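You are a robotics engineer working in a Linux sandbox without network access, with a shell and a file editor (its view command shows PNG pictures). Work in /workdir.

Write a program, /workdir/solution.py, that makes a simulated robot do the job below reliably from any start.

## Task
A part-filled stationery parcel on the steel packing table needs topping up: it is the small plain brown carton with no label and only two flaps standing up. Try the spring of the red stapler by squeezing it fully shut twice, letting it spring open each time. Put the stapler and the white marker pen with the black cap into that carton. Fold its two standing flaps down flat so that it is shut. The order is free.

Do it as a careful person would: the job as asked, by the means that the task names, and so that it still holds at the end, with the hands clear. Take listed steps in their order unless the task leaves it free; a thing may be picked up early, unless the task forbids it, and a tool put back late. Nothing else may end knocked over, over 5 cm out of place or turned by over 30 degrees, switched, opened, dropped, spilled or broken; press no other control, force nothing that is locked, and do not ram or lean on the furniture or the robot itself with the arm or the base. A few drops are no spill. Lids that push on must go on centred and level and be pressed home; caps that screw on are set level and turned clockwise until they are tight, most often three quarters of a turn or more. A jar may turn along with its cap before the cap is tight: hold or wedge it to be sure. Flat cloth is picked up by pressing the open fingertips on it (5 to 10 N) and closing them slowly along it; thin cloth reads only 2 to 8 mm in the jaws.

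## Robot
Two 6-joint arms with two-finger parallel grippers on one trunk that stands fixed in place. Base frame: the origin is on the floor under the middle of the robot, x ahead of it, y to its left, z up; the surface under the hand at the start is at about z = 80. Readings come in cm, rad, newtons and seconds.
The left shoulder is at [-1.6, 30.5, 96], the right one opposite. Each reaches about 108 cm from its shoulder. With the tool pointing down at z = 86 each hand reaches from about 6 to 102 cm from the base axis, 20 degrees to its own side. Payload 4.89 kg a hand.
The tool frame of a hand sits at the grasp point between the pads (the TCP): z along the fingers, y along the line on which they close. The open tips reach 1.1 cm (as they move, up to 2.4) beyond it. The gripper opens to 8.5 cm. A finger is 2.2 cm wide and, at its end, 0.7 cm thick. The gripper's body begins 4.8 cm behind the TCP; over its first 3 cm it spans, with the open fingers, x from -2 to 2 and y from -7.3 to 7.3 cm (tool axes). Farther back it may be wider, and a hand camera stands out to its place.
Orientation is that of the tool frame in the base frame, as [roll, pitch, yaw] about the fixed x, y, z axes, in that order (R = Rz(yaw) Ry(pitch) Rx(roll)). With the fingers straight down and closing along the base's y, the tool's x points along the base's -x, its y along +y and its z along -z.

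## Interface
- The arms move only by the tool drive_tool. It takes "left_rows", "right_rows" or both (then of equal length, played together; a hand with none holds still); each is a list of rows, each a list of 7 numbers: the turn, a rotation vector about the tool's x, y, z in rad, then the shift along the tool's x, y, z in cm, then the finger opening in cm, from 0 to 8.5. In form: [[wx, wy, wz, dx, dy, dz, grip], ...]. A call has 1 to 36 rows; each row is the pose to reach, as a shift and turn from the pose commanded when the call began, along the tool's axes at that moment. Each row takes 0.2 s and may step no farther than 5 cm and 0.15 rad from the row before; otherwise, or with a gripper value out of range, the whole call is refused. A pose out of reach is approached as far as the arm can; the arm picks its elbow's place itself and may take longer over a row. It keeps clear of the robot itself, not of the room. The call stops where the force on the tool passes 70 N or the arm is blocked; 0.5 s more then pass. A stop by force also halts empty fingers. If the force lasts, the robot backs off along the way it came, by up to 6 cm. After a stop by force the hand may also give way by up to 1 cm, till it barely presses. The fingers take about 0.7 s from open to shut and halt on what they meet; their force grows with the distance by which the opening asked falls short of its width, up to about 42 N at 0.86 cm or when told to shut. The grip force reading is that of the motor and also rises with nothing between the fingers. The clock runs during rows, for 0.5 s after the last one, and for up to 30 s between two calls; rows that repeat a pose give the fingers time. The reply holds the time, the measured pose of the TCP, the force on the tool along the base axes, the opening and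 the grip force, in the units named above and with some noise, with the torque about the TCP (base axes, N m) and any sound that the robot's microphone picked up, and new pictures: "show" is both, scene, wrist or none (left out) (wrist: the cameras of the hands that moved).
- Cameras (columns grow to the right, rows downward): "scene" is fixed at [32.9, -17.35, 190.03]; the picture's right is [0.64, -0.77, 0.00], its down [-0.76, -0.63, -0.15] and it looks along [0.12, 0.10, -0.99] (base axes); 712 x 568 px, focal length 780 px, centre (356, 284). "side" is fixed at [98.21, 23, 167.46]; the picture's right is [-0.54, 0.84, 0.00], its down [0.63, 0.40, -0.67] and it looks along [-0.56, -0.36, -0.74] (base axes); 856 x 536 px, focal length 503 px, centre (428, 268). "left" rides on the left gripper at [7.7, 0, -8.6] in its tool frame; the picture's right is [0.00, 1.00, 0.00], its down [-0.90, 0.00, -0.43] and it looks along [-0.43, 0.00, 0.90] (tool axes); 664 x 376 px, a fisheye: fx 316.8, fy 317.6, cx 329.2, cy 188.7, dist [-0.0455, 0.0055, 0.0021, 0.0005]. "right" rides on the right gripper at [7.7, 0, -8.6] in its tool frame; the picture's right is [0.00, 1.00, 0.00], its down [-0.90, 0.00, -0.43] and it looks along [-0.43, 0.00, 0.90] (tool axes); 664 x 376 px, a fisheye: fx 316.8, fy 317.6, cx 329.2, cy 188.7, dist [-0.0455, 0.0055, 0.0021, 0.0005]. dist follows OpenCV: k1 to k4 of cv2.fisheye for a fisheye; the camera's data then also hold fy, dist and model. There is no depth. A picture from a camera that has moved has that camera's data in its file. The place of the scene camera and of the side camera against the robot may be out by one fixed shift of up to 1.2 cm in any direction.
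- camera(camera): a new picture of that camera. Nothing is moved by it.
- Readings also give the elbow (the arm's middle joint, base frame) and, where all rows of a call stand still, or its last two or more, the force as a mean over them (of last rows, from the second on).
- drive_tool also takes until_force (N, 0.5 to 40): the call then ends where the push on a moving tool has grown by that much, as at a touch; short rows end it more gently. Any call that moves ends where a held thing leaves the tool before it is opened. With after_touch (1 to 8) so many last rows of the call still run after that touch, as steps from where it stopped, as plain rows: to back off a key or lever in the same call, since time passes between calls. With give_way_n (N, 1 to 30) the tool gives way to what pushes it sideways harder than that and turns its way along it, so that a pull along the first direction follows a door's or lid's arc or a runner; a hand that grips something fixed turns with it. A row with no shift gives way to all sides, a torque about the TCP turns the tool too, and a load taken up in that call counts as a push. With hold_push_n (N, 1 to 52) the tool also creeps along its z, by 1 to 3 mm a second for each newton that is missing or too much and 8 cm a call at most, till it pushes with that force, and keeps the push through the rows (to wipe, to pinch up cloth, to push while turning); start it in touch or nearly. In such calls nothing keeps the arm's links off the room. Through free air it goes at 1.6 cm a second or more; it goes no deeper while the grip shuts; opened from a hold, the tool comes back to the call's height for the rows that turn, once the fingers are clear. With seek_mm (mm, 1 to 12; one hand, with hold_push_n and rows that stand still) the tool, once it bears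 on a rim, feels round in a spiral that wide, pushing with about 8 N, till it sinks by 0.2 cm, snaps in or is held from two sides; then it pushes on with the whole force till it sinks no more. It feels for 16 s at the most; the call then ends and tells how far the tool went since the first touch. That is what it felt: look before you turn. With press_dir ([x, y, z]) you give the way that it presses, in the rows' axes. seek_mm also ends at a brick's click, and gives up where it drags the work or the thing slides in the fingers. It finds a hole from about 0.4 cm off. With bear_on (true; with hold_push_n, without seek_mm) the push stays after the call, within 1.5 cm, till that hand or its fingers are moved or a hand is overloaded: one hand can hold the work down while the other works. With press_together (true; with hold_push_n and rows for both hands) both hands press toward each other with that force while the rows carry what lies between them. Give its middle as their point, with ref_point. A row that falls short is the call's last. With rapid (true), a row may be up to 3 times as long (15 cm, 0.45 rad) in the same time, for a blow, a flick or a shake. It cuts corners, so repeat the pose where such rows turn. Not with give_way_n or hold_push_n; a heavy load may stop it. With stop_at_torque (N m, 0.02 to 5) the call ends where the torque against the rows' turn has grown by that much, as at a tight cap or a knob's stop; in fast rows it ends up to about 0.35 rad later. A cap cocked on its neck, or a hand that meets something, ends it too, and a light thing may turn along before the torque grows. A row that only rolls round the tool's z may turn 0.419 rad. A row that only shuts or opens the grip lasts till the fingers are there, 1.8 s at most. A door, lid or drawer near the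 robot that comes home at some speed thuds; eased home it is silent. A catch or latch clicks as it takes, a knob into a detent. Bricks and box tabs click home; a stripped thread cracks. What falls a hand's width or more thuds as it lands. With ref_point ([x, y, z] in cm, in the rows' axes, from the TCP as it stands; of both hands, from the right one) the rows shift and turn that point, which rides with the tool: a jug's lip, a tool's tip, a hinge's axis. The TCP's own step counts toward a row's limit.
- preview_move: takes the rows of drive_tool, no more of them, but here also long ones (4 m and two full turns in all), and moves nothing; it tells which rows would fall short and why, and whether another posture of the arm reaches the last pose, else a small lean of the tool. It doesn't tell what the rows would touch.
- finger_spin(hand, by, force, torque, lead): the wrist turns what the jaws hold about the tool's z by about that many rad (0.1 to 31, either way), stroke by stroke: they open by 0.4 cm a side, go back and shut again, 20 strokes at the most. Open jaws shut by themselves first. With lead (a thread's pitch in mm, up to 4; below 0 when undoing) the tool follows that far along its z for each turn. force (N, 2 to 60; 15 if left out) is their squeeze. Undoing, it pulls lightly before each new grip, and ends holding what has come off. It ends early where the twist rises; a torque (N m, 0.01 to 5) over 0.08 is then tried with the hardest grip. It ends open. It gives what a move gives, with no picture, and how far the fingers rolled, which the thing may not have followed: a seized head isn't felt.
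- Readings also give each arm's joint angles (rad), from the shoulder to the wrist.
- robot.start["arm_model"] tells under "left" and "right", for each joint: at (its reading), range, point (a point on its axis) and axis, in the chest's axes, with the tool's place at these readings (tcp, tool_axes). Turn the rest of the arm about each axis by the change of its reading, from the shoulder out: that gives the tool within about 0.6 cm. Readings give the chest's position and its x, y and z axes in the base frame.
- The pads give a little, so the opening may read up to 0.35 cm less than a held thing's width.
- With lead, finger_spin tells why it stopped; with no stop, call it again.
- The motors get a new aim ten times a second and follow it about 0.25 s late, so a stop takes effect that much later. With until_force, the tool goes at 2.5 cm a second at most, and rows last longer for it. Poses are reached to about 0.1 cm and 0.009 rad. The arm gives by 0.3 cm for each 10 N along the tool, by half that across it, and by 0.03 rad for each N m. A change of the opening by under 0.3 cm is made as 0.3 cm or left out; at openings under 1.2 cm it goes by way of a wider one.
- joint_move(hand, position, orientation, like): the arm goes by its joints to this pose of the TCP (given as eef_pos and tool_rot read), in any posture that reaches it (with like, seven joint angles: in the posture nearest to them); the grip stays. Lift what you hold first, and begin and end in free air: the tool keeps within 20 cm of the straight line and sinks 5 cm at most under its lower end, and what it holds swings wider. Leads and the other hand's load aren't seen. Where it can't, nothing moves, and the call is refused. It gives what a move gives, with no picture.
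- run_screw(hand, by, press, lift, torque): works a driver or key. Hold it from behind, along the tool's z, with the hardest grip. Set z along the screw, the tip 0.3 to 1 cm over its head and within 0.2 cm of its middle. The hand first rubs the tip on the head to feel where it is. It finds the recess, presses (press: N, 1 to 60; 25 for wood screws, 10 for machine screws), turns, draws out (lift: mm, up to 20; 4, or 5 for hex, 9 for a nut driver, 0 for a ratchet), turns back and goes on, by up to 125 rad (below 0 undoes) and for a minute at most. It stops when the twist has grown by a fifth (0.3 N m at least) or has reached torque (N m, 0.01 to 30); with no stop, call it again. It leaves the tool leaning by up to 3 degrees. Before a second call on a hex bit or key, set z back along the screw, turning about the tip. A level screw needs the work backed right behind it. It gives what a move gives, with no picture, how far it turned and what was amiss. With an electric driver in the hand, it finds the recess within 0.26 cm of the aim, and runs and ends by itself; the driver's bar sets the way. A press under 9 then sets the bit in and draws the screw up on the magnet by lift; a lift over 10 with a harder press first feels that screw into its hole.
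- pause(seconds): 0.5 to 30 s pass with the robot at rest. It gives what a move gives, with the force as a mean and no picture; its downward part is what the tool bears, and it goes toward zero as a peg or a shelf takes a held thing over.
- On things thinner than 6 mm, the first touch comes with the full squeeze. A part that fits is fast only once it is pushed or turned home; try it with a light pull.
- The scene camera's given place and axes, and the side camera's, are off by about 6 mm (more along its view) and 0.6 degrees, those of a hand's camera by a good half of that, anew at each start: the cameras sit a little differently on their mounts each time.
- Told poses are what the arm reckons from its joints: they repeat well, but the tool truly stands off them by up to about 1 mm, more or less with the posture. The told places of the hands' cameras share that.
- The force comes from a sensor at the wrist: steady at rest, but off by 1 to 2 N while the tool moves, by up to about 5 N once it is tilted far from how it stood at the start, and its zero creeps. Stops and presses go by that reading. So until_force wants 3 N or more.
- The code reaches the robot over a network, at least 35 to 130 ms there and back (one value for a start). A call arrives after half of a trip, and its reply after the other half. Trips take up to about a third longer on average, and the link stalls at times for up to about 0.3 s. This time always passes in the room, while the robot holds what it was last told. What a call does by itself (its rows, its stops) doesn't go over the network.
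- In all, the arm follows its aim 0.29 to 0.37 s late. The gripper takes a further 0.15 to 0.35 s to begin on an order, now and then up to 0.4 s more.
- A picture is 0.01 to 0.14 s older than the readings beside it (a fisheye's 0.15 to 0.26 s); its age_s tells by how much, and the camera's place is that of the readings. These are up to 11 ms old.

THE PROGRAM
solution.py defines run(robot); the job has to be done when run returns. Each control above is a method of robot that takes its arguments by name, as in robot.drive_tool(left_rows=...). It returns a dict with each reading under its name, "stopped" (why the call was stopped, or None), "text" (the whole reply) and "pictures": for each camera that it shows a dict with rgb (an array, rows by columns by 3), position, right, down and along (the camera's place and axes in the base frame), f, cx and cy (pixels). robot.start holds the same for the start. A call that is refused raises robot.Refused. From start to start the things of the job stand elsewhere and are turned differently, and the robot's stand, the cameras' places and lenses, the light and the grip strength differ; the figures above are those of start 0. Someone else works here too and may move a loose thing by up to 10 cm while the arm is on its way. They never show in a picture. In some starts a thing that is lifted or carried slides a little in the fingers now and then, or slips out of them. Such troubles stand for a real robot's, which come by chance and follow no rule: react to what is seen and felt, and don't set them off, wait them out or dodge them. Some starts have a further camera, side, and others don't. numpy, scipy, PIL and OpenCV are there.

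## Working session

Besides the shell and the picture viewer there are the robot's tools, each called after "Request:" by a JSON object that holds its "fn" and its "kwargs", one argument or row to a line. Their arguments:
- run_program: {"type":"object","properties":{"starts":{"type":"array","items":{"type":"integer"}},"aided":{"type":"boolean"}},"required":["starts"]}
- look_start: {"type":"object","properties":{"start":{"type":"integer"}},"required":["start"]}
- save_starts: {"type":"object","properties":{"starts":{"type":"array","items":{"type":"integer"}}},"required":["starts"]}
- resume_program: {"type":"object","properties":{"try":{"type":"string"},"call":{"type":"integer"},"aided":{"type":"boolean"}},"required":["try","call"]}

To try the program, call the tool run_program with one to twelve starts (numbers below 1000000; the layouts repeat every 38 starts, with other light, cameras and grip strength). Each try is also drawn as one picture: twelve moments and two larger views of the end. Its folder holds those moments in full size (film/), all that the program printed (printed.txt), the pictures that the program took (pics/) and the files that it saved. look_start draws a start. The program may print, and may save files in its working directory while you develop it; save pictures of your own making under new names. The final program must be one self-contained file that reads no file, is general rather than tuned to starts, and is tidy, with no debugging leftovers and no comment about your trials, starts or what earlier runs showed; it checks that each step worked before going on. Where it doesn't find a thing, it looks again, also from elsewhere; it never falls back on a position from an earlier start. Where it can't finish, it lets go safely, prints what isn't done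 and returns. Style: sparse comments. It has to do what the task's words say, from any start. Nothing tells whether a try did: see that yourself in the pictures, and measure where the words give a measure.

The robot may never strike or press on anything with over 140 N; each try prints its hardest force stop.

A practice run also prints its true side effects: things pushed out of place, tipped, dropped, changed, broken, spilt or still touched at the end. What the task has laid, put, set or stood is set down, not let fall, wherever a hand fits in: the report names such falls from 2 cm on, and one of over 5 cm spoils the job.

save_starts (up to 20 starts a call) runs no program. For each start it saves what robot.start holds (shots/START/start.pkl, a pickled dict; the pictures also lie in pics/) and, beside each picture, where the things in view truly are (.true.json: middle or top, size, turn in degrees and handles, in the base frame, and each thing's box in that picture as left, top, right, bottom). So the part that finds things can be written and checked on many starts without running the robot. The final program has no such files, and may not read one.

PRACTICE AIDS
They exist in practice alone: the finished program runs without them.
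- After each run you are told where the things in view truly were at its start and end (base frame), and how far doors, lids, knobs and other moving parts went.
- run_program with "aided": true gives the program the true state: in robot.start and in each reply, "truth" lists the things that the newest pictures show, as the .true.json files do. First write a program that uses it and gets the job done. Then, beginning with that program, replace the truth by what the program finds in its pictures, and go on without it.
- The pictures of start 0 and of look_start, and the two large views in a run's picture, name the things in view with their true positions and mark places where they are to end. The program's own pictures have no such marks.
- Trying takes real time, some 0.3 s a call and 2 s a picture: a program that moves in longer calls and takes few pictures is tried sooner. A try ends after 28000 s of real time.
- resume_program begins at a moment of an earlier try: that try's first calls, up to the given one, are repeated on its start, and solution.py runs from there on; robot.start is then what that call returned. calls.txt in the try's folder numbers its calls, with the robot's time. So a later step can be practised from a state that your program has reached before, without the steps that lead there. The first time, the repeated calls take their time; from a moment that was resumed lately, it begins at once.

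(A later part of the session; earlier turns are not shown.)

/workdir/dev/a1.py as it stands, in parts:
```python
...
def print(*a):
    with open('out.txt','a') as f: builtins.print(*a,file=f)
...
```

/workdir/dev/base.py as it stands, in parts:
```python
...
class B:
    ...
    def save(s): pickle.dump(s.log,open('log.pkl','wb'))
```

Request:
{"fn": "run_program", "kwargs": {
  "starts": [412,413,414,415,416,417,418,419,420,421,422,423],
  "aided": false
}}

```text
start 412: the program ran to its end; ended at 301 s after 88 calls; force stops 0; side effects: none; picture: runs/034_start412/film.png
truly, at the start (base frame, cm): stapler arm middle [36.0, 13.0, 84.1], turned to -0.0 degrees (shut 0.0, open 9.0); stapler middle [35.9, 12.9, 81.6], turned 35.0 degrees; plain parcel carton top [55.6, -22.9, 80.6], turned -86.0 degrees; marker pen middle [59.2, 11.4, 80.9], turned 68.0 degrees; plain parcel carton front flap middle [46.1, -23.6, 104.8], turned to 1.7 degrees (shut 90.0, open -10.0); plain parcel carton back flap middle [64.9, -22.2, 104.8], turned to 3.4 degrees (shut 90.0, open -10.0); plain parcel carton left flap middle [54.9, -14.4, 95.6], turned to 168.0 degrees (shut 90.0, open -10.0); plain parcel carton right flap middle [56.3, -31.4, 95.6], turned to 168.0 degrees (shut 90.0, open -10.0)
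truly, at the end (base frame, cm): stapler arm middle [53.3, -22.8, 89.7], turned to -0.0 degrees (shut 0.0, open 9.0); stapler middle [53.2, -22.9, 87.2], turned 52.0 degrees; marker pen middle [58.0, -23.9, 86.5], turned -135.0 degrees; plain parcel carton front flap middle [50.9, -23.3, 99.9], turned to 90.0 degrees (shut 90.0, open -10.0); plain parcel carton back flap middle [60.3, -22.5, 99.9], turned to 90.0 degrees (shut 90.0, open -10.0); long parcel carton front flap middle [42.7, -71.0, 104.7], turned to -10.0 degrees (shut 90.0, open -10.0); long parcel carton left flap middle [53.1, -61.4, 104.9], turned to 1.4 degrees (shut 90.0, open -10.0); long parcel carton right flap middle [54.5, -78.9, 104.9], turned to 0.0 degrees (shut 90.0, open -10.0); long parcel carton back flap middle [64.6, -69.2, 104.8], turned to -7.0 degrees (shut 90.0, open -10.0)
truly, parts that move: stapler arm turns from 0 (shut) to 9 (open) degrees: -0 at the start, -0 to 9 on the way, -0 at the end; plain parcel carton front flap turns from 90 (shut) to -10 (open) degrees: 1.7 at the start, 1.7 to 90 on the way, 90 at the end; plain parcel carton back flap turns from 90 (shut) to -10 (open) degrees: 3.4 at the start, 3.4 to 90.1 on the way, 90 at the end; plain parcel carton left flap turns from 90 (shut) to -10 (open) degrees: 168 at the start, 168 to 168.1 on the way, 168.1 at the end; plain parcel carton right flap turns from 90 (shut) to -10 (open) degrees: 168 at the start, 168 to 168.1 on the way, 168.1 at the end; long parcel carton front flap turns from 90 (shut) to -10 (open) degrees: -10 at the start, -10 to -10 on the way, -10 at the end; long parcel carton left flap turns from 90 (shut) to -10 (open) degrees: 1.4 at the start, 1.4 to 1.4 on the way, 1.4 at the end; long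 parcel carton right flap turns from 90 (shut) to -10 (open) degrees: 0 at the start, 0 to 0 on the way, 0 at the end
Done.

start 413: the program ran to its end; ended at 324 s after 92 calls; force stops 0; side effects: none; picture: runs/034_start413/film.png
truly, at the start (base frame, cm): stapler arm middle [48.8, 7.9, 84.1], turned to -0.0 degrees (shut 0.0, open 9.0); stapler middle [48.9, 7.8, 81.6], turned 154.0 degrees; plain parcel carton top [55.7, -23.9, 80.6], turned -86.0 degrees; marker pen middle [67.7, 10.8, 80.9], turned -42.0 degrees; plain parcel carton front flap middle [46.2, -24.6, 104.8], turned to 1.7 degrees (shut 90.0, open -10.0); plain parcel carton back flap middle [65.0, -23.2, 104.8], turned to 3.4 degrees (shut 90.0, open -10.0); plain parcel carton right flap middle [56.4, -32.4, 95.6], turned to 168.0 degrees (shut 90.0, open -10.0); long parcel carton left flap middle [53.2, -62.4, 104.9], turned to 1.4 degrees (shut 90.0, open -10.0); plain parcel carton left flap middle [55.0, -15.4, 95.6], turned to 168.0 degrees (shut 90.0, open -10.0); plain parcel carton middle [55.7, -23.9, 90.1], turned -86.0 degrees; long parcel carton front flap middle [42.8, -72.0, 104.7], turned to -10.0 degrees (shut 90.0, open -10.0); brown tape roll middle [55.7, -23.9, 83.1], turned -90.0 degrees
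truly, at the end (base frame, cm): stapler arm middle [54.8, -22.7, 89.7], turned to -0.0 degrees (shut 0.0, open 9.0); stapler middle [54.7, -22.8, 87.2], turned 39.0 degrees; marker pen middle [57.6, -25.7, 86.4], turned -136.0 degrees; plain parcel carton front flap middle [51.0, -24.3, 99.9], turned to 90.0 degrees (shut 90.0, open -10.0); plain parcel carton back flap middle [60.4, -23.5, 99.9], turned to 90.1 degrees (shut 90.0, open -10.0); long parcel carton front flap middle [42.8, -72.0, 104.7], turned to -10.0 degrees (shut 90.0, open -10.0); long parcel carton left flap middle [53.2, -62.4, 104.9], turned to 1.4 degrees (shut 90.0, open -10.0); long parcel carton right flap middle [54.6, -79.9, 104.9], turned to 0.0 degrees (shut 90.0, open -10.0); long parcel carton back flap middle [64.7, -70.2, 104.8], turned to -7.0 degrees (shut 90.0, open -10.0)
truly, parts that move: stapler arm turns from 0 (shut) to 9 (open) degrees: -0 at the start, -0 to 9 on the way, -0 at the end; plain parcel carton front flap turns from 90 (shut) to -10 (open) degrees: 1.7 at the start, 1.7 to 90.1 on the way, 90 at the end; plain parcel carton back flap turns from 90 (shut) to -10 (open) degrees: 3.4 at the start, 3.4 to 90.1 on the way, 90.1 at the end; plain parcel carton right flap turns from 90 (shut) to -10 (open) degrees: 168 at the start, 168 to 168.1 on the way, 168.1 at the end; long parcel carton left flap turns from 90 (shut) to -10 (open) degrees: 1.4 at the start, 1.4 to 1.4 on the way, 1.4 at the end; plain parcel carton left flap turns from 90 (shut) to -10 (open) degrees: 168 at the start, 168 to 168.1 on the way, 168.1 at the end; long parcel carton front flap turns from 90 (shut) to -10 (open) degrees: -10 at the start, -10 to -10 on the way, -10 at the end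; long parcel carton right flap turns from 90 (shut) to -10 (open) degrees: 0 at the start, 0 to 0 on the way, 0 at the end
Done.

start 414: the program ran to its end; ended at 358 s after 100 calls; force stops 0; side effects: none; picture: runs/034_start414/film.png
truly, at the start (base frame, cm): stapler arm middle [59.5, -4.4, 84.1], turned to -0.0 degrees (shut 0.0, open 9.0); stapler middle [59.5, -4.5, 81.6], turned 96.0 degrees; plain parcel carton top [50.7, -28.5, 80.6], turned -86.0 degrees; marker pen middle [65.0, 10.7, 80.9], turned 148.0 degrees; plain parcel carton front flap middle [41.2, -29.2, 104.8], turned to 1.7 degrees (shut 90.0, open -10.0); plain parcel carton back flap middle [60.0, -27.8, 104.8], turned to 3.4 degrees (shut 90.0, open -10.0); plain parcel carton right flap middle [51.3, -37.0, 95.6], turned to 168.0 degrees (shut 90.0, open -10.0); long parcel carton left flap middle [48.2, -67.0, 104.9], turned to 1.4 degrees (shut 90.0, open -10.0); plain parcel carton left flap middle [50.0, -20.0, 95.6], turned to 168.0 degrees (shut 90.0, open -10.0); long parcel carton front flap middle [37.8, -76.6, 104.7], turned to -10.0 degrees (shut 90.0, open -10.0); long parcel carton back flap middle [59.7, -74.8, 104.8], turned to -7.0 degrees (shut 90.0, open -10.0); plain parcel carton middle [50.7, -28.5, 90.1], turned -86.0 degrees; brown tape roll middle [50.7, -28.5, 83.1], turned -90.0 degrees
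truly, at the end (base frame, cm): stapler arm middle [49.5, -27.7, 89.7], turned to -0.0 degrees (shut 0.0, open 9.0); stapler middle [49.3, -27.8, 87.2], turned 36.0 degrees; plain parcel carton top [50.7, -28.5, 80.6], turned -86.0 degrees; marker pen middle [51.8, -30.8, 86.6], turned 34.0 degrees; plain parcel carton front flap middle [46.0, -28.9, 99.9], turned to 90.1 degrees (shut 90.0, open -10.0); plain parcel carton back flap middle [55.4, -28.1, 99.9], turned to 90.0 degrees (shut 90.0, open -10.0); long parcel carton left flap middle [48.2, -67.0, 104.9], turned to 1.4 degrees (shut 90.0, open -10.0); long parcel carton front flap middle [37.8, -76.6, 104.7], turned to -10.0 degrees (shut 90.0, open -10.0); long parcel carton right flap middle [49.6, -84.5, 104.9], turned to 0.0 degrees (shut 90.0, open -10.0); long parcel carton back flap middle [59.7, -74.8, 104.8], turned to -7.0 degrees (shut 90.0, open -10.0); plain parcel carton right flap middle [51.4, -37.1, 95.6], turned to 168.1 degrees (shut 90.0, open -10.0)
truly, parts that move: stapler arm turns from 0 (shut) to 9 (open) degrees: -0 at the start, -0 to 9 on the way, -0 at the end; plain parcel carton front flap turns from 90 (shut) to -10 (open) degrees: 1.7 at the start, 1.7 to 90.1 on the way, 90.1 at the end; plain parcel carton back flap turns from 90 (shut) to -10 (open) degrees: 3.4 at the start, 3.4 to 90.1 on the way, 90 at the end; plain parcel carton right flap turns from 90 (shut) to -10 (open) degrees: 168 at the start, 168 to 168.1 on the way, 168.1 at the end; long parcel carton left flap turns from 90 (shut) to -10 (open) degrees: 1.4 at the start, 1.4 to 1.4 on the way, 1.4 at the end; plain parcel carton left flap turns from 90 (shut) to -10 (open) degrees: 168 at the start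, 168 to 168.1 on the way, 168.1 at the end; long parcel carton front flap turns from 90 (shut) to -10 (open) degrees: -10 at the start, -10 to -10 on the way, -10 at the end; long parcel carton back flap turns from 90 (shut) to -10 (open) degrees: -7 at the start, -7 to -7 on the way, -7 at the end
Done.

start 415: the program ran to its end; ended at 335 s after 99 calls; force stops 0; side effects: none; picture: runs/034_start415/film.png
truly, at the start (base frame, cm): stapler arm middle [43.5, 40.9, 84.1], turned to -0.0 degrees (shut 0.0, open 9.0); stapler middle [43.4, 41.0, 81.6], turned -26.0 degrees; plain parcel carton top [50.7, 2.2, 80.6], turned -86.0 degrees; marker pen middle [67.3, 31.4, 80.9], turned 16.0 degrees; plain parcel carton front flap middle [41.2, 1.5, 104.8], turned to 1.7 degrees (shut 90.0, open -10.0); plain parcel carton back flap middle [60.0, 2.9, 104.8], turned to 3.4 degrees (shut 90.0, open -10.0); plain parcel carton right flap middle [51.4, -6.3, 95.6], turned to 168.0 degrees (shut 90.0, open -10.0); plain parcel carton left flap middle [50.0, 10.7, 95.6], turned to 168.0 degrees (shut 90.0, open -10.0); long parcel carton left flap middle [48.2, -36.3, 104.9], turned to 1.4 degrees (shut 90.0, open -10.0); plain parcel carton middle [50.7, 2.2, 90.1], turned -86.0 degrees; long parcel carton front flap middle [37.8, -45.9, 104.7], turned to -10.0 degrees (shut 90.0, open -10.0)
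truly, at the end (base frame, cm): stapler arm middle [52.5, 1.9, 89.7], turned to -0.0 degrees (shut 0.0, open 9.0); stapler middle [52.4, 1.8, 87.2], turned 44.0 degrees; marker pen middle [47.9, 3.8, 86.6], turned -134.0 degrees; plain parcel carton front flap middle [46.0, 1.8, 99.9], turned to 90.1 degrees (shut 90.0, open -10.0); plain parcel carton back flap middle [55.4, 2.5, 99.9], turned to 90.0 degrees (shut 90.0, open -10.0); long parcel carton front flap middle [37.8, -45.9, 104.7], turned to -10.0 degrees (shut 90.0, open -10.0); long parcel carton right flap middle [49.6, -53.8, 104.9], turned to 0.0 degrees (shut 90.0, open -10.0); long parcel carton left flap middle [48.2, -36.3, 104.9], turned to 1.4 degrees (shut 90.0, open -10.0); long parcel carton back flap middle [59.7, -44.1, 104.8], turned to -7.0 degrees (shut 90.0, open -10.0)
truly, parts that move: stapler arm turns from 0 (shut) to 9 (open) degrees: -0 at the start, -0 to 9 on the way, -0 at the end; plain parcel carton front flap turns from 90 (shut) to -10 (open) degrees: 1.7 at the start, 1.7 to 90.1 on the way, 90.1 at the end; plain parcel carton back flap turns from 90 (shut) to -10 (open) degrees: 3.4 at the start, 3.4 to 90.1 on the way, 90 at the end; plain parcel carton right flap turns from 90 (shut) to -10 (open) degrees: 168 at the start, 168 to 168.1 on the way, 168.1 at the end; plain parcel carton left flap turns from 90 (shut) to -10 (open) degrees: 168 at the start, 168 to 168.1 on the way, 168.1 at the end; long parcel carton left flap turns from 90 (shut) to -10 (open) degrees: 1.4 at the start, 1.4 to 1.4 on the way, 1.4 at the end; long parcel carton front flap turns from 90 (shut) to -10 (open) degrees: -10 at the start, -10 to -10 on the way, -10 at the end; long parcel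 carton right flap turns from 90 (shut) to -10 (open) degrees: 0 at the start, 0 to 0 on the way, 0 at the end
Done.

start 416: the program ran to its end; ended at 304 s after 88 calls; force stops 0; side effects: none; picture: runs/034_start416/film.png
truly, at the start (base frame, cm): stapler arm middle [45.8, -10.7, 84.1], turned to -0.0 degrees (shut 0.0, open 9.0); stapler middle [45.8, -10.6, 81.6], turned -87.0 degrees; plain parcel carton top [50.7, -37.5, 80.6], turned -86.0 degrees; marker pen middle [54.5, -9.3, 80.9], turned -92.0 degrees; plain parcel carton front flap middle [41.2, -38.2, 104.8], turned to 1.7 degrees (shut 90.0, open -10.0); plain parcel carton back flap middle [60.0, -36.8, 104.8], turned to 3.4 degrees (shut 90.0, open -10.0); plain parcel carton right flap middle [51.3, -46.0, 95.6], turned to 168.0 degrees (shut 90.0, open -10.0); long parcel carton left flap middle [48.2, -76.0, 104.9], turned to 1.4 degrees (shut 90.0, open -10.0); plain parcel carton left flap middle [50.0, -29.0, 95.6], turned to 168.0 degrees (shut 90.0, open -10.0); long parcel carton back flap middle [59.7, -83.8, 104.8], turned to -7.0 degrees (shut 90.0, open -10.0); custard puff case front flap middle [80.2, -68.7, 109.4], turned to 99.0 degrees (shut 90.0, open -10.0); long parcel carton front flap middle [37.8, -85.6, 104.7], turned to -10.0 degrees (shut 90.0, open -10.0); plain parcel carton middle [50.7, -37.5, 90.1], turned -86.0 degrees; brown tape roll middle [50.7, -37.5, 83.1], turned -90.0 degrees
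truly, at the end (base frame, cm): stapler arm middle [50.2, -36.3, 89.7], turned to -0.0 degrees (shut 0.0, open 9.0); stapler middle [50.3, -36.3, 87.2], turned 143.0 degrees; plain parcel carton top [50.7, -37.5, 80.6], turned -86.0 degrees; marker pen middle [48.2, -39.1, 86.6], turned -37.0 degrees; plain parcel carton front flap middle [46.0, -37.9, 99.9], turned to 90.1 degrees (shut 90.0, open -10.0); plain parcel carton back flap middle [55.4, -37.1, 99.9], turned to 90.0 degrees (shut 90.0, open -10.0); long parcel carton left flap middle [48.2, -76.0, 104.9], turned to 1.4 degrees (shut 90.0, open -10.0); long parcel carton front flap middle [37.8, -85.6, 104.7], turned to -10.0 degrees (shut 90.0, open -10.0); plain parcel carton right flap middle [51.4, -46.1, 95.6], turned to 168.1 degrees (shut 90.0, open -10.0); long parcel carton back flap middle [59.7, -83.8, 104.8], turned to -7.0 degrees (shut 90.0, open -10.0); long parcel carton right flap middle [49.6, -93.5, 104.9], turned to 0.0 degrees (shut 90.0, open -10.0)
truly, parts that move: stapler arm turns from 0 (shut) to 9 (open) degrees: -0 at the start, -0 to 9 on the way, -0 at the end; plain parcel carton front flap turns from 90 (shut) to -10 (open) degrees: 1.7 at the start, 1.7 to 90.1 on the way, 90.1 at the end; plain parcel carton back flap turns from 90 (shut) to -10 (open) degrees: 3.4 at the start, 3.4 to 90 on the way, 90 at the end; plain parcel carton right flap turns from 90 (shut) to -10 (open) degrees: 168 at the start, 168 to 168.1 on the way, 168.1 at the end; long parcel carton left flap turns from 90 (shut) to -10 (open) degrees: 1.4 at the start, 1.4 to 1.4 on the way, 1.4 at the end; plain parcel carton left flap turns from 90 (shut) to -10 (open) degrees: 168 at the start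, 168 to 168.1 on the way, 168.1 at the end; long parcel carton back flap turns from 90 (shut) to -10 (open) degrees: -7 at the start, -7 to -7 on the way, -7 at the end; custard puff case front flap turns from 90 (shut) to -10 (open) degrees: 99 at the start, 99 to 99 on the way, 99 at the end
Done.

start 417: the program ran to its end; ended at 297 s after 86 calls; force stops 0; side effects: none; picture: runs/034_start417/film.png
truly, at the start (base frame, cm): stapler arm middle [56.4, 51.0, 84.1], turned to -0.0 degrees (shut 0.0, open 9.0); stapler middle [56.5, 50.9, 81.6], turned 147.0 degrees; plain parcel carton top [50.7, 4.2, 80.6], turned -86.0 degrees; marker pen middle [68.1, 36.7, 80.9], turned -114.0 degrees; plain parcel carton front flap middle [41.2, 3.5, 104.8], turned to 1.7 degrees (shut 90.0, open -10.0); plain parcel carton back flap middle [60.0, 4.9, 104.8], turned to 3.4 degrees (shut 90.0, open -10.0); plain parcel carton right flap middle [51.4, -4.3, 95.6], turned to 168.0 degrees (shut 90.0, open -10.0); plain parcel carton left flap middle [50.0, 12.7, 95.6], turned to 168.0 degrees (shut 90.0, open -10.0); long parcel carton left flap middle [48.2, -34.3, 104.9], turned to 1.4 degrees (shut 90.0, open -10.0); plain parcel carton middle [50.7, 4.2, 90.1], turned -86.0 degrees; brown tape roll middle [50.7, 4.2, 83.1], turned -90.0 degrees; long parcel carton front flap middle [37.8, -43.9, 104.7], turned to -10.0 degrees (shut 90.0, open -10.0)
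truly, at the end (base frame, cm): stapler arm middle [52.4, 3.8, 89.7], turned to -0.0 degrees (shut 0.0, open 9.0); stapler middle [52.3, 3.7, 87.2], turned 41.0 degrees; plain parcel carton top [50.7, 4.2, 80.6], turned -86.0 degrees; marker pen middle [48.3, 5.6, 86.6], turned -136.0 degrees; plain parcel carton front flap middle [46.0, 3.8, 99.9], turned to 90.0 degrees (shut 90.0, open -10.0); plain parcel carton back flap middle [55.4, 4.5, 99.9], turned to 90.0 degrees (shut 90.0, open -10.0); long parcel carton front flap middle [37.8, -43.9, 104.7], turned to -10.0 degrees (shut 90.0, open -10.0); long parcel carton right flap middle [49.6, -51.8, 104.9], turned to 0.0 degrees (shut 90.0, open -10.0); long parcel carton left flap middle [48.2, -34.3, 104.9], turned to 1.4 degrees (shut 90.0, open -10.0); long parcel carton back flap middle [59.7, -42.1, 104.8], turned to -7.0 degrees (shut 90.0, open -10.0)
truly, parts that move: stapler arm turns from 0 (shut) to 9 (open) degrees: -0 at the start, -0 to 9 on the way, -0 at the end; plain parcel carton front flap turns from 90 (shut) to -10 (open) degrees: 1.7 at the start, 1.7 to 90 on the way, 90 at the end; plain parcel carton back flap turns from 90 (shut) to -10 (open) degrees: 3.4 at the start, 3.4 to 90.1 on the way, 90 at the end; plain parcel carton right flap turns from 90 (shut) to -10 (open) degrees: 168 at the start, 168 to 168.1 on the way, 168.1 at the end; plain parcel carton left flap turns from 90 (shut) to -10 (open) degrees: 168 at the start, 168 to 168.1 on the way, 168.1 at the end; long parcel carton left flap turns from 90 (shut) to -10 (open) degrees: 1.4 at the start, 1.4 to 1.4 on the way, 1.4 at the end; long parcel carton front flap turns from 90 (shut) to -10 (open) degrees: -10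 at the start, -10 to -10 on the way, -10 at the end; long parcel carton right flap turns from 90 (shut) to -10 (open) degrees: 0 at the start, 0 to 0 on the way, 0 at the end
Done.

start 418: the program ran to its end; ended at 312 s after 90 calls; force stops 0; side effects: none; picture: runs/034_start418/film.png
truly, at the start (base frame, cm): stapler arm middle [50.3, 3.1, 84.1], turned to -0.0 degrees (shut 0.0, open 9.0); stapler middle [50.2, 3.0, 81.6], turned 63.0 degrees; plain parcel carton top [55.7, -19.5, 80.6], turned -86.0 degrees; marker pen middle [61.7, 19.2, 80.9], turned 16.0 degrees; plain parcel carton front flap middle [46.2, -20.2, 104.8], turned to 1.7 degrees (shut 90.0, open -10.0); plain parcel carton back flap middle [65.0, -18.8, 104.8], turned to 3.4 degrees (shut 90.0, open -10.0); plain parcel carton left flap middle [55.0, -11.0, 95.6], turned to 168.0 degrees (shut 90.0, open -10.0); plain parcel carton right flap middle [56.4, -28.0, 95.6], turned to 168.0 degrees (shut 90.0, open -10.0); long parcel carton left flap middle [53.2, -57.9, 104.9], turned to 1.4 degrees (shut 90.0, open -10.0)
truly, at the end (base frame, cm): stapler arm middle [57.2, -20.4, 89.7], turned to -0.0 degrees (shut 0.0, open 9.0); stapler middle [57.3, -20.3, 87.2], turned -138.0 degrees; marker pen middle [53.9, -17.9, 86.6], turned -135.0 degrees; plain parcel carton front flap middle [51.0, -19.9, 99.9], turned to 90.1 degrees (shut 90.0, open -10.0); plain parcel carton back flap middle [60.4, -19.1, 99.9], turned to 90.0 degrees (shut 90.0, open -10.0); long parcel carton front flap middle [42.8, -67.5, 104.7], turned to -10.0 degrees (shut 90.0, open -10.0); long parcel carton left flap middle [53.2, -57.9, 104.9], turned to 1.4 degrees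 (shut 90.0, open -10.0); long parcel carton right flap middle [54.6, -75.4, 104.9], turned to 0.0 degrees (shut 90.0, open -10.0); long parcel carton back flap middle [64.7, -65.7, 104.8], turned to -7.0 degrees (shut 90.0, open -10.0)
truly, parts that move: stapler arm turns from 0 (shut) to 9 (open) degrees: -0 at the start, -0 to 9 on the way, -0 at the end; plain parcel carton front flap turns from 90 (shut) to -10 (open) degrees: 1.7 at the start, 1.7 to 90.1 on the way, 90.1 at the end; plain parcel carton back flap turns from 90 (shut) to -10 (open) degrees: 3.4 at the start, 3.4 to 90.1 on the way, 90 at the end; plain parcel carton left flap turns from 90 (shut) to -10 (open) degrees: 168 at the start, 168 to 168.1 on the way, 168.1 at the end; plain parcel carton right flap turns from 90 (shut) to -10 (open) degrees: 168 at the start, 168 to 168.1 on the way, 168.1 at the end; long parcel carton left flap turns from 90 (shut) to -10 (open) degrees: 1.4 at the start, 1.4 to 1.4 on the way, 1.4 at the end; long parcel carton front flap turns from 90 (shut) to -10 (open) degrees: -10 at the start, -10 to -10 on the way, -10 at the end; long parcel carton right flap turns from 90 (shut) to -10 (open) degrees: 0 at the start, 0 to 0 on the way, 0 at the end
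Done.

start 419: the program ran to its end; ended at 358 s after 104 calls; force stops 0; side effects: none; picture: runs/034_start419/film.png
truly, at the start (base frame, cm): stapler arm middle [53.5, 20.5, 84.1], turned to -0.0 degrees (shut 0.0, open 9.0); stapler middle [53.5, 20.6, 81.6], turned -86.0 degrees; plain parcel carton top [50.7, -21.1, 80.6], turned -86.0 degrees; marker pen middle [67.8, -3.2, 80.9], turned 79.0 degrees; plain parcel carton front flap middle [41.2, -21.8, 104.8], turned to 1.7 degrees (shut 90.0, open -10.0); plain parcel carton back flap middle [60.0, -20.4, 104.8], turned to 3.4 degrees (shut 90.0, open -10.0); plain parcel carton right flap middle [51.4, -29.6, 95.6], turned to 168.0 degrees (shut 90.0, open -10.0); plain parcel carton left flap middle [50.0, -12.6, 95.6], turned to 168.0 degrees (shut 90.0, open -10.0); long parcel carton left flap middle [48.2, -59.6, 104.9], turned to 1.4 degrees (shut 90.0, open -10.0); plain parcel carton middle [50.7, -21.1, 90.1], turned -86.0 degrees
truly, at the end (base frame, cm): stapler arm middle [51.9, -22.1, 89.7], turned to -0.0 degrees (shut 0.0, open 9.0); stapler middle [52.0, -22.0, 87.2], turned -143.0 degrees; marker pen middle [48.8, -19.3, 86.4], turned 37.0 degrees; plain parcel carton front flap middle [46.0, -21.5, 99.9], turned to 90.2 degrees (shut 90.0, open -10.0); plain parcel carton back flap middle [55.4, -20.7, 99.9], turned to 90.0 degrees (shut 90.0, open -10.0); long parcel carton front flap middle [37.8, -69.2, 104.7], turned to -10.0 degrees (shut 90.0, open -10.0); long parcel carton left flap middle [48.2, -59.6, 104.9], turned to 1.4 degrees (shut 90.0, open -10.0); long parcel carton right flap middle [49.6, -77.1, 104.9], turned to 0.0 degrees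 (shut 90.0, open -10.0); long parcel carton back flap middle [59.7, -67.4, 104.8], turned to -7.0 degrees (shut 90.0, open -10.0); long parcel carton middle [48.9, -68.3, 90.1], turned -85.0 degrees
truly, parts that move: stapler arm turns from 0 (shut) to 9 (open) degrees: -0 at the start, -0 to 9 on the way, -0 at the end; plain parcel carton front flap turns from 90 (shut) to -10 (open) degrees: 1.7 at the start, 1.7 to 90.2 on the way, 90.2 at the end; plain parcel carton back flap turns from 90 (shut) to -10 (open) degrees: 3.4 at the start, 3.4 to 90.1 on the way, 90 at the end; plain parcel carton right flap turns from 90 (shut) to -10 (open) degrees: 168 at the start, 168 to 168.1 on the way, 168.1 at the end; plain parcel carton left flap turns from 90 (shut) to -10 (open) degrees: 168 at the start, 168 to 168.1 on the way, 168.1 at the end; long parcel carton left flap turns from 90 (shut) to -10 (open) degrees: 1.4 at the start, 1.4 to 1.4 on the way, 1.4 at the end; long parcel carton front flap turns from 90 (shut) to -10 (open) degrees: -10 at the start, -10 to -10 on the way, -10 at the end; long parcel carton right flap turns from 90 (shut) to -10 (open) degrees: 0 at the start, 0 to 0 on the way, 0 at the end
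Done.

start 420: the program ran to its end; ended at 308 s after 88 calls; force stops 0; side effects: none; picture: runs/034_start420/film.png
truly, at the start (base frame, cm): stapler arm middle [41.3, 30.3, 84.1], turned to -0.0 degrees (shut 0.0, open 9.0); stapler middle [41.2, 30.2, 81.6], turned 27.0 degrees; plain parcel carton top [55.7, -14.6, 80.6], turned -86.0 degrees; marker pen middle [64.6, 27.8, 80.9], turned 54.0 degrees; plain parcel carton front flap middle [46.2, -15.3, 104.8], turned to 1.7 degrees (shut 90.0, open -10.0); plain parcel carton back flap middle [65.0, -13.9, 104.8], turned to 3.4 degrees (shut 90.0, open -10.0); plain parcel carton left flap middle [55.0, -6.1, 95.6], turned to 168.0 degrees (shut 90.0, open -10.0); plain parcel carton right flap middle [56.4, -23.1, 95.6], turned to 168.0 degrees (shut 90.0, open -10.0)
truly, at the end (base frame, cm): stapler arm middle [56.8, -15.3, 89.7], turned to -0.0 degrees (shut 0.0, open 9.0); stapler middle [56.9, -15.2, 87.2], turned -138.0 degrees; marker pen middle [53.1, -13.3, 86.5], turned 45.0 degrees; plain parcel carton front flap middle [51.0, -15.0, 99.9], turned to 90.1 degrees (shut 90.0, open -10.0); plain parcel carton back flap middle [60.4, -14.2, 99.9], turned to 90.0 degrees (shut 90.0, open -10.0); long parcel carton front flap middle [42.8, -62.7, 104.7], turned to -10.0 degrees (shut 90.0, open -10.0); long parcel carton left flap middle [53.2, -53.1, 104.9], turned to 1.4 degrees (shut 90.0, open -10.0); long parcel carton right flap middle [54.6, -70.6, 104.9], turned to 0.0 degrees (shut 90.0, open -10.0); long parcel carton back flap middle [64.7, -60.9, 104.8], turned to -7.0 degrees (shut 90.0, open -10.0); long parcel carton middle [53.9, -61.8, 90.1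], turned -85.0 degrees
truly, parts that move: stapler arm turns from 0 (shut) to 9 (open) degrees: -0 at the start, -0 to 9 on the way, -0 at the end; plain parcel carton front flap turns from 90 (shut) to -10 (open) degrees: 1.7 at the start, 1.7 to 90.1 on the way, 90.1 at the end; plain parcel carton back flap turns from 90 (shut) to -10 (open) degrees: 3.4 at the start, 3.4 to 90.1 on the way, 90 at the end; plain parcel carton left flap turns from 90 (shut) to -10 (open) degrees: 168 at the start, 168 to 168.1 on the way, 168.1 at the end; plain parcel carton right flap turns from 90 (shut) to -10 (open) degrees: 168 at the start, 168 to 168.1 on the way, 168.1 at the end; long parcel carton front flap turns from 90 (shut) to -10 (open) degrees: -10 at the start, -10 to -10 on the way, -10 at the end; long parcel carton left flap turns from 90 (shut) to -10 (open) degrees: 1.4 at the start, 1.4 to 1.4 on the way, 1.4 at the end; long parcel carton right flap turns from 90 (shut) to -10 (open) degrees: 0 at the start, 0 to 0 on the way, 0 at the end
Done.

start 421: the program ran to its end; ended at 410 s after 123 calls; force stops 0; side effects: none; picture: runs/034_start421/film.png
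truly, at the start (base frame, cm): stapler arm middle [41.0, -1.8, 84.1], turned to -0.0 degrees (shut 0.0, open 9.0); stapler middle [41.0, -1.7, 81.6], turned -74.0 degrees; plain parcel carton top [50.7, -22.7, 80.6], turned -86.0 degrees; marker pen middle [56.2, 16.0, 80.9], turned 22.0 degrees; plain parcel carton front flap middle [41.2, -23.4, 104.8], turned to 1.7 degrees (shut 90.0, open -10.0); plain parcel carton back flap middle [60.0, -22.0, 104.8], turned to 3.4 degrees (shut 90.0, open -10.0); long parcel carton left flap middle [48.2, -61.2, 104.9], turned to 1.4 degrees (shut 90.0, open -10.0); long parcel carton back flap middle [59.7, -69.0, 104.8], turned to -7.0 degrees (shut 90.0, open -10.0); long parcel carton front flap middle [37.8, -70.8, 104.7], turned to -10.0 degrees (shut 90.0, open -10.0); plain parcel carton left flap middle [50.0, -14.2, 95.6], turned to 168.0 degrees (shut 90.0, open -10.0); long parcel carton right flap middle [49.6, -78.7, 104.9], turned to 0.0 degrees (shut 90.0, open -10.0); plain parcel carton right flap middle [51.4, -31.2, 95.6], turned to 168.0 degrees (shut 90.0, open -10.0); custard puff case front flap middle [80.2, -68.7, 109.4], turned to 99.0 degrees (shut 90.0, open -10.0); long parcel carton middle [48.9, -69.9, 90.1], turned -85.0 degrees; custard puff case left flap middle [95.6, -56.9, 118.1], turned to 9.9 degrees (shut 90.0, open -10.0); plain parcel carton middle [50.7, -22.7, 90.1], turned -86.0 degrees
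truly, at the end (base frame, cm): stapler arm middle [52.0, -23.6, 89.7], turned to -0.0 degrees (shut 0.0, open 9.0); stapler middle [51.9, -23.7, 87.2], turned 39.0 degrees; marker pen middle [48.9, -20.3, 86.4], turned 39.0 degrees; plain parcel carton front flap middle [46.0, -23.1, 99.9], turned to 90.1 degrees (shut 90.0, open -10.0); plain parcel carton back flap middle [55.4, -22.3, 99.9], turned to 90.0 degrees (shut 90.0, open -10.0); long parcel carton front flap middle [37.8, -70.8, 104.7], turned to -10.0 degrees (shut 90.0, open -10.0); long parcel carton left flap middle [48.2, -61.2, 104.9], turned to 1.4 degrees (shut 90.0, open -10.0); long parcel carton right flap middle [49.6, -78.7, 104.9], turned to 0.0 degrees (shut 90.0, open -10.0); long parcel carton back flap middle [59.7, -69.0, 104.8], turned to -7.0 degrees (shut 90.0, open -10.0); long parcel carton middle [48.9, -69.9, 90.1], turned -85.0 degrees
truly, parts that move: stapler arm turns from 0 (shut) to 9 (open) degrees: -0 at the start, -0 to 9 on the way, -0 at the end; plain parcel carton front flap turns from 90 (shut) to -10 (open) degrees: 1.7 at the start, 1.7 to 90.1 on the way, 90.1 at the end; plain parcel carton back flap turns from 90 (shut) to -10 (open) degrees: 3.4 at the start, 3.4 to 90.1 on the way, 90 at the end; long parcel carton left flap turns from 90 (shut) to -10 (open) degrees: 1.4 at the start, 1.4 to 1.4 on the way, 1.4 at the end; long parcel carton back flap turns from 90 (shut) to -10 (open) degrees: -7 at the start, -7 to -7 on the way, -7 at the end; long parcel carton front flap turns from 90 (shut) to -10 (open) degrees: -10 at the start, -10 to -10 on the way, -10 at the end; plain parcel carton left flap turns from 90 (shut) to -10 (open) degrees: 168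 at the start, 168 to 168.1 on the way, 168.1 at the end; long parcel carton right flap turns from 90 (shut) to -10 (open) degrees: 0 at the start, 0 to 0 on the way, 0 at the end
Done.

start 422: the program ran to its end; ended at 319 s after 90 calls; force stops 0; side effects: none; picture: runs/034_start422/film.png
truly, at the start (base frame, cm): stapler arm middle [45.6, 2.4, 84.1], turned to -0.0 degrees (shut 0.0, open 9.0); stapler middle [45.7, 2.3, 81.6], turned 113.0 degrees; plain parcel carton top [50.7, -36.9, 80.6], turned -86.0 degrees; marker pen middle [58.7, -18.2, 80.9], turned -25.0 degrees; plain parcel carton front flap middle [41.2, -37.6, 104.8], turned to 1.7 degrees (shut 90.0, open -10.0); plain parcel carton back flap middle [60.0, -36.2, 104.8], turned to 3.4 degrees (shut 90.0, open -10.0); plain parcel carton right flap middle [51.4, -45.4, 95.6], turned to 168.0 degrees (shut 90.0, open -10.0); long parcel carton left flap middle [48.2, -75.4, 104.9], turned to 1.4 degrees (shut 90.0, open -10.0); plain parcel carton left flap middle [50.0, -28.4, 95.6], turned to 168.0 degrees (shut 90.0, open -10.0); plain parcel carton middle [50.7, -36.9, 90.1], turned -86.0 degrees; long parcel carton front flap middle [37.8, -85.0, 104.7], turned to -10.0 degrees (shut 90.0, open -10.0)
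truly, at the end (base frame, cm): stapler arm middle [49.0, -36.5, 89.7], turned to -0.0 degrees (shut 0.0, open 9.0); stapler middle [48.9, -36.6, 87.2], turned 44.0 degrees; plain parcel carton top [50.7, -36.9, 80.6], turned -86.0 degrees; marker pen middle [52.6, -38.3, 86.5], turned -134.0 degrees; plain parcel carton front flap middle [46.0, -37.3, 99.9], turned to 90.1 degrees (shut 90.0, open -10.0); plain parcel carton back flap middle [55.4, -36.5, 99.9], turned to 90.0 degrees (shut 90.0, open -10.0); long parcel carton left flap middle [48.2, -75.4, 104.9], turned to 1.4 degrees (shut 90.0, open -10.0); long parcel carton front flap middle [37.8, -85.0, 104.7], turned to -10.0 degrees (shut 90.0, open -10.0); plain parcel carton right flap middle [51.4, -45.4, 95.6], turned to 168.1 degrees (shut 90.0, open -10.0); long parcel carton back flap middle [59.7, -83.2, 104.8], turned to -7.0 degrees (shut 90.0, open -10.0); long parcel carton right flap middle [49.6, -92.9, 104.9], turned to 0.0 degrees (shut 90.0, open -10.0)
truly, parts that move: stapler arm turns from 0 (shut) to 9 (open) degrees: -0 at the start, -0 to 9 on the way, -0 at the end; plain parcel carton front flap turns from 90 (shut) to -10 (open) degrees: 1.7 at the start, 1.7 to 90.1 on the way, 90.1 at the end; plain parcel carton back flap turns from 90 (shut) to -10 (open) degrees: 3.4 at the start, 3.4 to 90.1 on the way, 90 at the end; plain parcel carton right flap turns from 90 (shut) to -10 (open) degrees: 168 at the start, 168 to 168.1 on the way, 168.1 at the end; long parcel carton left flap turns from 90 (shut) to -10 (open) degrees: 1.4 at the start, 1.4 to 1.4 on the way, 1.4 at the end; plain parcel carton left flap turns from 90 (shut) to -10 (open) degrees: 168 at the start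, 168 to 168.1 on the way, 168.1 at the end; long parcel carton front flap turns from 90 (shut) to -10 (open) degrees: -10 at the start, -10 to -10 on the way, -10 at the end; long parcel carton back flap turns from 90 (shut) to -10 (open) degrees: -7 at the start, -7 to -7 on the way, -7 at the end
Done.

start 423: the program ran to its end; ended at 313 s after 88 calls; force stops 0; side effects: none; picture: runs/034_start423/film.png
truly, at the start (base frame, cm): stapler arm middle [51.1, 12.4, 84.1], turned to -0.0 degrees (shut 0.0, open 9.0); stapler middle [51.0, 12.5, 81.6], turned -20.0 degrees; plain parcel carton top [50.7, -14.6, 80.6], turned -86.0 degrees; marker pen middle [67.5, 15.3, 80.9], turned 99.0 degrees; plain parcel carton front flap middle [41.2, -15.3, 104.8], turned to 1.7 degrees (shut 90.0, open -10.0); plain parcel carton back flap middle [60.0, -13.9, 104.8], turned to 3.4 degrees (shut 90.0, open -10.0); plain parcel carton right flap middle [51.4, -23.1, 95.6], turned to 168.0 degrees (shut 90.0, open -10.0); plain parcel carton left flap middle [50.0, -6.1, 95.6], turned to 168.0 degrees (shut 90.0, open -10.0); long parcel carton left flap middle [48.2, -53.1, 104.9], turned to 1.4 degrees (shut 90.0, open -10.0); plain parcel carton middle [50.7, -14.6, 90.1], turned -86.0 degrees; brown tape roll middle [50.7, -14.6, 83.1], turned -90.0 degrees
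truly, at the end (base frame, cm): stapler arm middle [52.0, -15.3, 89.7], turned to -0.0 degrees (shut 0.0, open 9.0); stapler middle [51.9, -15.4, 87.2], turned 38.0 degrees; marker pen middle [48.7, -12.0, 86.5], turned -142.0 degrees; plain parcel carton front flap middle [46.0, -15.0, 99.9], turned to 90.0 degrees (shut 90.0, open -10.0); plain parcel carton back flap middle [55.4, -14.2, 99.9], turned to 90.0 degrees (shut 90.0, open -10.0); long parcel carton front flap middle [37.8, -62.7, 104.7], turned to -10.0 degrees (shut 90.0, open -10.0); long parcel carton left flap middle [48.2, -53.1, 104.9], turned to 1.4 degrees (shut 90.0, open -10.0); long parcel carton right flap middle [49.6, -70.6, 104.9], turned to 0.0 degrees (shut 90.0, open -10.0); long parcel carton back flap middle [59.7, -60.9, 104.8], turned to -7.0 degrees (shut 90.0, open -10.0); long parcel carton middle [48.9, -61.8, 90.1], turned -85.0 degrees
truly, parts that move: stapler arm turns from 0 (shut) to 9 (open) degrees: -0 at the start, -0 to 9 on the way, -0 at the end; plain parcel carton front flap turns from 90 (shut) to -10 (open) degrees: 1.7 at the start, 1.7 to 90 on the way, 90 at the end; plain parcel carton back flap turns from 90 (shut) to -10 (open) degrees: 3.4 at the start, 3.4 to 90 on the way, 90 at the end; plain parcel carton right flap turns from 90 (shut) to -10 (open) degrees: 168 at the start, 168 to 168.1 on the way, 168.1 at the end; plain parcel carton left flap turns from 90 (shut) to -10 (open) degrees: 168 at the start, 168 to 168.1 on the way, 168.1 at the end; long parcel carton left flap turns from 90 (shut) to -10 (open) degrees: 1.4 at the start, 1.4 to 1.4 on the way, 1.4 at the end; long parcel carton front flap turns from 90 (shut) to -10 (open) degrees: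 -10 at the start, -10 to -10 on the way, -10 at the end; long parcel carton right flap turns from 90 (shut) to -10 (open) degrees: 0 at the start, 0 to 0 on the way, 0 at the end
Done.
```

```bash
cd /workdir/runs; for d in 034_start4*; do echo $d $(ls $d/pics/*_scene.png | xargs -n1 basename | tr '\n' ' ') pauses $(grep -c pause $d/calls.txt) $(cat $d/printed.txt); cmp $d/solution.py ../solution.py; done
for s in 414 415 419 421; do echo == $s; awk '{printf "%s:%s%s ", $1, $2, ($4=="drive_tool"?"":substr($4,1,1))}' 034_start$s/calls.txt | cut -c1-1100; echo; ls 034_start$s/pics/*.png | xargs -n1 basename | sed 's/.png//' | tr '\n' ' '; echo; done
python3 - <<'E'
from PIL import Image, ImageDraw
import glob
rows=[]
for d in sorted(glob.glob('034_start4*')):
    fs=sorted(glob.glob(d+'/pics/*_scene.png'))
    if len(fs)>2: rows.append((d,fs))
W,H=356,284
n=max(len(f) for _,f in rows)
m=Image.new('RGB',(n*W,len(rows)*H))
for r,(d,fs) in enumerate(rows):
    for c,f in enumerate(fs):
        im=Image.open(f).convert('RGB').resize((W,H)); ImageDraw.Draw(im).text((4,4),d[-3:]+' '+f[-13:],fill=(255,0,0)); m.paste(im,(c*W,r*H))
m.save('/tmp/m.png'); print(m.size)
ds=sorted(glob.glob('03[34]_start4*')); W,H=267,213
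m=Image.new('RGB',(6*W,4*H))
for i,d in enumerate(ds):
    im=Image.open(sorted(glob.glob(d+'/film/*.png'))[-1]).convert('RGB').resize((W,H)); ImageDraw.Draw(im).text((4,4),d[-3:],fill=(255,0,0)); m.paste(im,((i%6)*W,(i//6)*H))
m.save('/tmp/ends.png')
E
```

```text
034_start412 000_scene.png 004_scene.png pauses 4 Done.
034_start413 000_scene.png 004_scene.png pauses 4 Done.
034_start414 000_scene.png 004_scene.png pauses 4 Done.
034_start415 000_scene.png 004_scene.png 035_scene.png pauses 4 Done.
034_start416 000_scene.png 004_scene.png pauses 4 Done.
034_start417 000_scene.png 004_scene.png pauses 4 Done.
034_start418 000_scene.png 004_scene.png pauses 4 Done.
034_start419 000_scene.png 004_scene.png pauses 4 Done.
034_start420 000_scene.png 004_scene.png pauses 4 Done.
034_start421 000_scene.png 004_scene.png 040_scene.png 063_scene.png pauses 4 Done.
034_start422 000_scene.png 004_scene.png pauses 4 Done.
034_start423 000_scene.png 004_scene.png pauses 4 Done.
== 414
1:5.9 2:9.9 3:10.0c 4:10.2c 5:14.5 6:17.8 7:17.9c 8:22.5 9:26.2 10:26.3c 11:32.9 12:37.8 13:41.7 14:41.8c 15:46.6 16:50.6 17:50.6c 18:57.4 19:61.7 20:65.1 21:65.1c 22:69.9 23:73.9 24:74.0c 25:109.1 26:115.2 27:115.3c 28:119.5 29:119.6c 30:122.0 31:128.6 32:128.7c 33:133.6 34:137.3 35:137.4c 36:147.3 37:147.4c 38:151.4 39:151.5c 40:154.7 41:157.3 42:160.0 43:164.6 44:168.2 45:168.3c 46:175.1 47:178.6 48:181.0 49:185.7 50:188.5 51:188.5c 52:198.9 53:202.5 54:202.5c 55:206.8 56:206.8c 57:210.0 58:212.6 59:215.3 60:223.6 61:230.0 62:235.3 63:236.9 64:239.6 65:240.7p 66:243.1 67:244.1p 68:247.2 69:249.9 70:251.0p 71:253.2 72:254.2p 73:257.3 74:258.5 75:261.6 76:267.7 77:274.3 78:274.4c 79:281.3 80:284.8 81:287.2 82:291.9 83:294.7 84:294.8c 85:300.5 86:305.0 87:310.2 88:318.4 89:321.4 90:324.6 91:326.9 92:335.2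 93:338.3 94:341.5 95:345.4 96:345.5c 97:349.4 98:353.2 99:353.2c 100:358.2 

000_left 000_right 000_scene 000_side 004_scene 005_side 009_right 013_right 019_left 023_left 029_right 033_right 038_left 040_left 045_left 049_left 052_left 054_left 062_left 070_left 074_left 076_left 103_left 110_left 125_right 129_right 
== 415
1:3.6 2:9.0 3:9.0c 4:9.2c 5:14.4 6:18.3 7:18.4c 8:22.9 9:26.7 10:26.7c 11:32.7 12:32.8c 13:36.6 14:40.4 15:40.4c 16:45.3 17:45.4c 18:49.2 19:53.0 20:53.0c 21:86.0 22:86.1c 23:90.1 24:90.2c 25:92.6 26:97.5 27:97.5c 28:97.7c 29:103.1 30:106.9 31:106.9c 32:111.8 33:115.8 34:115.8c 35:126.1 36:126.1c 37:130.3 38:130.4c 39:133.8 40:136.3 41:139.1 42:144.0 43:148.0 44:148.1c 45:155.0 46:158.6 47:161.1 48:165.8 49:168.6 50:168.6c 51:180.5 52:180.6c 53:184.8 54:184.9c 55:188.5 56:191.1 57:193.8 58:202.1 59:208.2 60:213.3 61:218.7 62:220.2 63:222.8 64:223.8p 65:225.9 66:227.0p 67:229.8 68:232.3 69:233.4p 70:235.7 71:236.8p 72:239.8 73:240.9 74:244.1 75:249.8 76:254.5 77:261.2 78:261.2c 79:268.1 80:271.6 81:274.2 82:278.9 83:281.5 84:281.5c 85:285.3 86:293.6 87:296.8 88:299.9 89:302.2 90:310.6 91:313.8 92:316.9 93:320.1 94:320.1c 95:324.0 96:327.8 97:328.0c 98:331.9 99:335.4 

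000_left 000_right 000_scene 000_side 004_scene 005_side 009_left 013_left 016_left 020_left 022_left 026_left 029_left 031_left 035_scene 036_side 040_left 044_left 047_left 049_left 057_left 065_left 068_left 070_left 100_left 107_left 120_left 123_left 
== 419
1:5.0 2:8.3 3:8.4c 4:8.7c 5:13.3 6:16.6 7:16.7c 8:21.5 9:25.2 10:25.3c 11:30.2 12:30.3c 13:35.0 14:38.7 15:38.8c 16:45.9 17:49.6 18:53.8 19:53.9c 20:57.7 21:61.4 22:61.4c 23:95.7 24:95.8c 25:99.8 26:99.9c 27:103.3 28:105.8 29:108.5 30:114.7 31:114.7c 32:121.6 33:125.1 34:127.4 35:132.1 36:135.0 37:135.0c 38:146.6 39:151.3 40:151.4c 41:155.5 42:155.6c 43:158.4 44:160.9 45:167.8 46:167.8c 47:171.0 48:171.1c 49:174.9 50:178.6 51:178.7c 52:191.8 53:195.5 54:195.6c 55:199.6 56:199.7c 57:203.0 58:205.5 59:208.2 60:217.6 61:222.2 62:225.7 63:231.0 64:232.5 65:235.2 66:236.3p 67:238.6 68:239.6p 69:242.4 70:245.1 71:246.2p 72:248.5 73:249.6p 74:252.5 75:253.6 76:256.8 77:261.5 78:265.2 79:270.0 80:273.7 81:273.8c 82:280.5 83:284.0 84:286.3 85:291.0 86:293.5 87:293.6c 88:298.1 89:301.6 90:307.2 91:315.6 92:318.6 93:321.7 94:324.1 95:332.3 96:335.4 97:338.5 98:342.4 99:342.5c 100:346.3 101:350.0 102:350.1c 103:354.7 104:358.0 

000_left 000_right 000_scene 000_side 004_scene 005_side 009_right 013_right 016_right 020_right 026_left 030_left 033_left 035_left 042_left 050_left 054_left 057_left 062_left 064_left 068_left 072_left 074_left 104_left 111_left 126_right 130_right 
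== 421
1:5.9 2:10.2 3:10.2c 4:10.4c 5:15.9 6:15.9c 7:20.5 8:24.1 9:24.2c 10:29.8 11:33.3 12:36.8 13:40.0 14:40.1c 15:44.7 16:48.3 17:48.4c 18:54.6 19:60.3 20:60.3c 21:64.1 22:67.7 23:67.8c 24:100.8 25:104.5 26:109.4 27:109.4c 28:114.7 29:114.7c 30:114.9c 31:120.2 32:120.2c 33:125.0 34:128.7 35:128.8c 36:138.5 37:141.8 38:141.8c 39:145.7 40:145.8c 41:149.1 42:151.6 43:154.1 44:156.9 45:163.1 46:163.1c 47:168.2 48:168.3c 49:168.4c 50:172.5 51:175.7 52:175.8c 53:179.6 54:183.3 55:183.3c 56:192.0 57:196.2 58:196.3c 59:200.2 60:200.3c 61:203.4 62:205.9 63:208.6 64:214.8 65:214.9c 66:221.6 67:225.1 68:227.3 69:232.0 70:234.5 71:234.5c 72:246.2 73:246.3c 74:250.4 75:250.4c 76:253.8 77:256.2 78:258.9 79:268.8 80:274.5 81:279.2 82:284.6 83:286.1 84:288.8 85:289.8p 86:291.9 87:292.9p 88:295.6 89:298.1 90:299.1p 91:301.4 92:302.4p 93:304.7 94:306.2 95:309.2 96:314.4 97:318.9 98:323.3 99:326.5 100:326.6c 101:333.4 102:336.9 103:339.1 104:343.8 105:346.4 106:346.6c 107:351.4 108:354.9 109:360.2 110:368.4 111:371.3 112:374.4 113:376.8 114:385.0 115:388.0 116:391.1 117:395.0 118:395.0c 119:398.8 120:402.5

000_left 000_right 000_scene 000_side 004_scene 005_side 008_right 012_right 019_left 023_left 028_right 032_right 038_left 040_scene 041_side 043_left 047_left 051_left 053_left 061_left 063_scene 064_side 067_left 071_left 075_left 077_left 084_left 091_left 094_left 096_left 125_left 132_left 147_right 150_right 
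(1424, 568)
```

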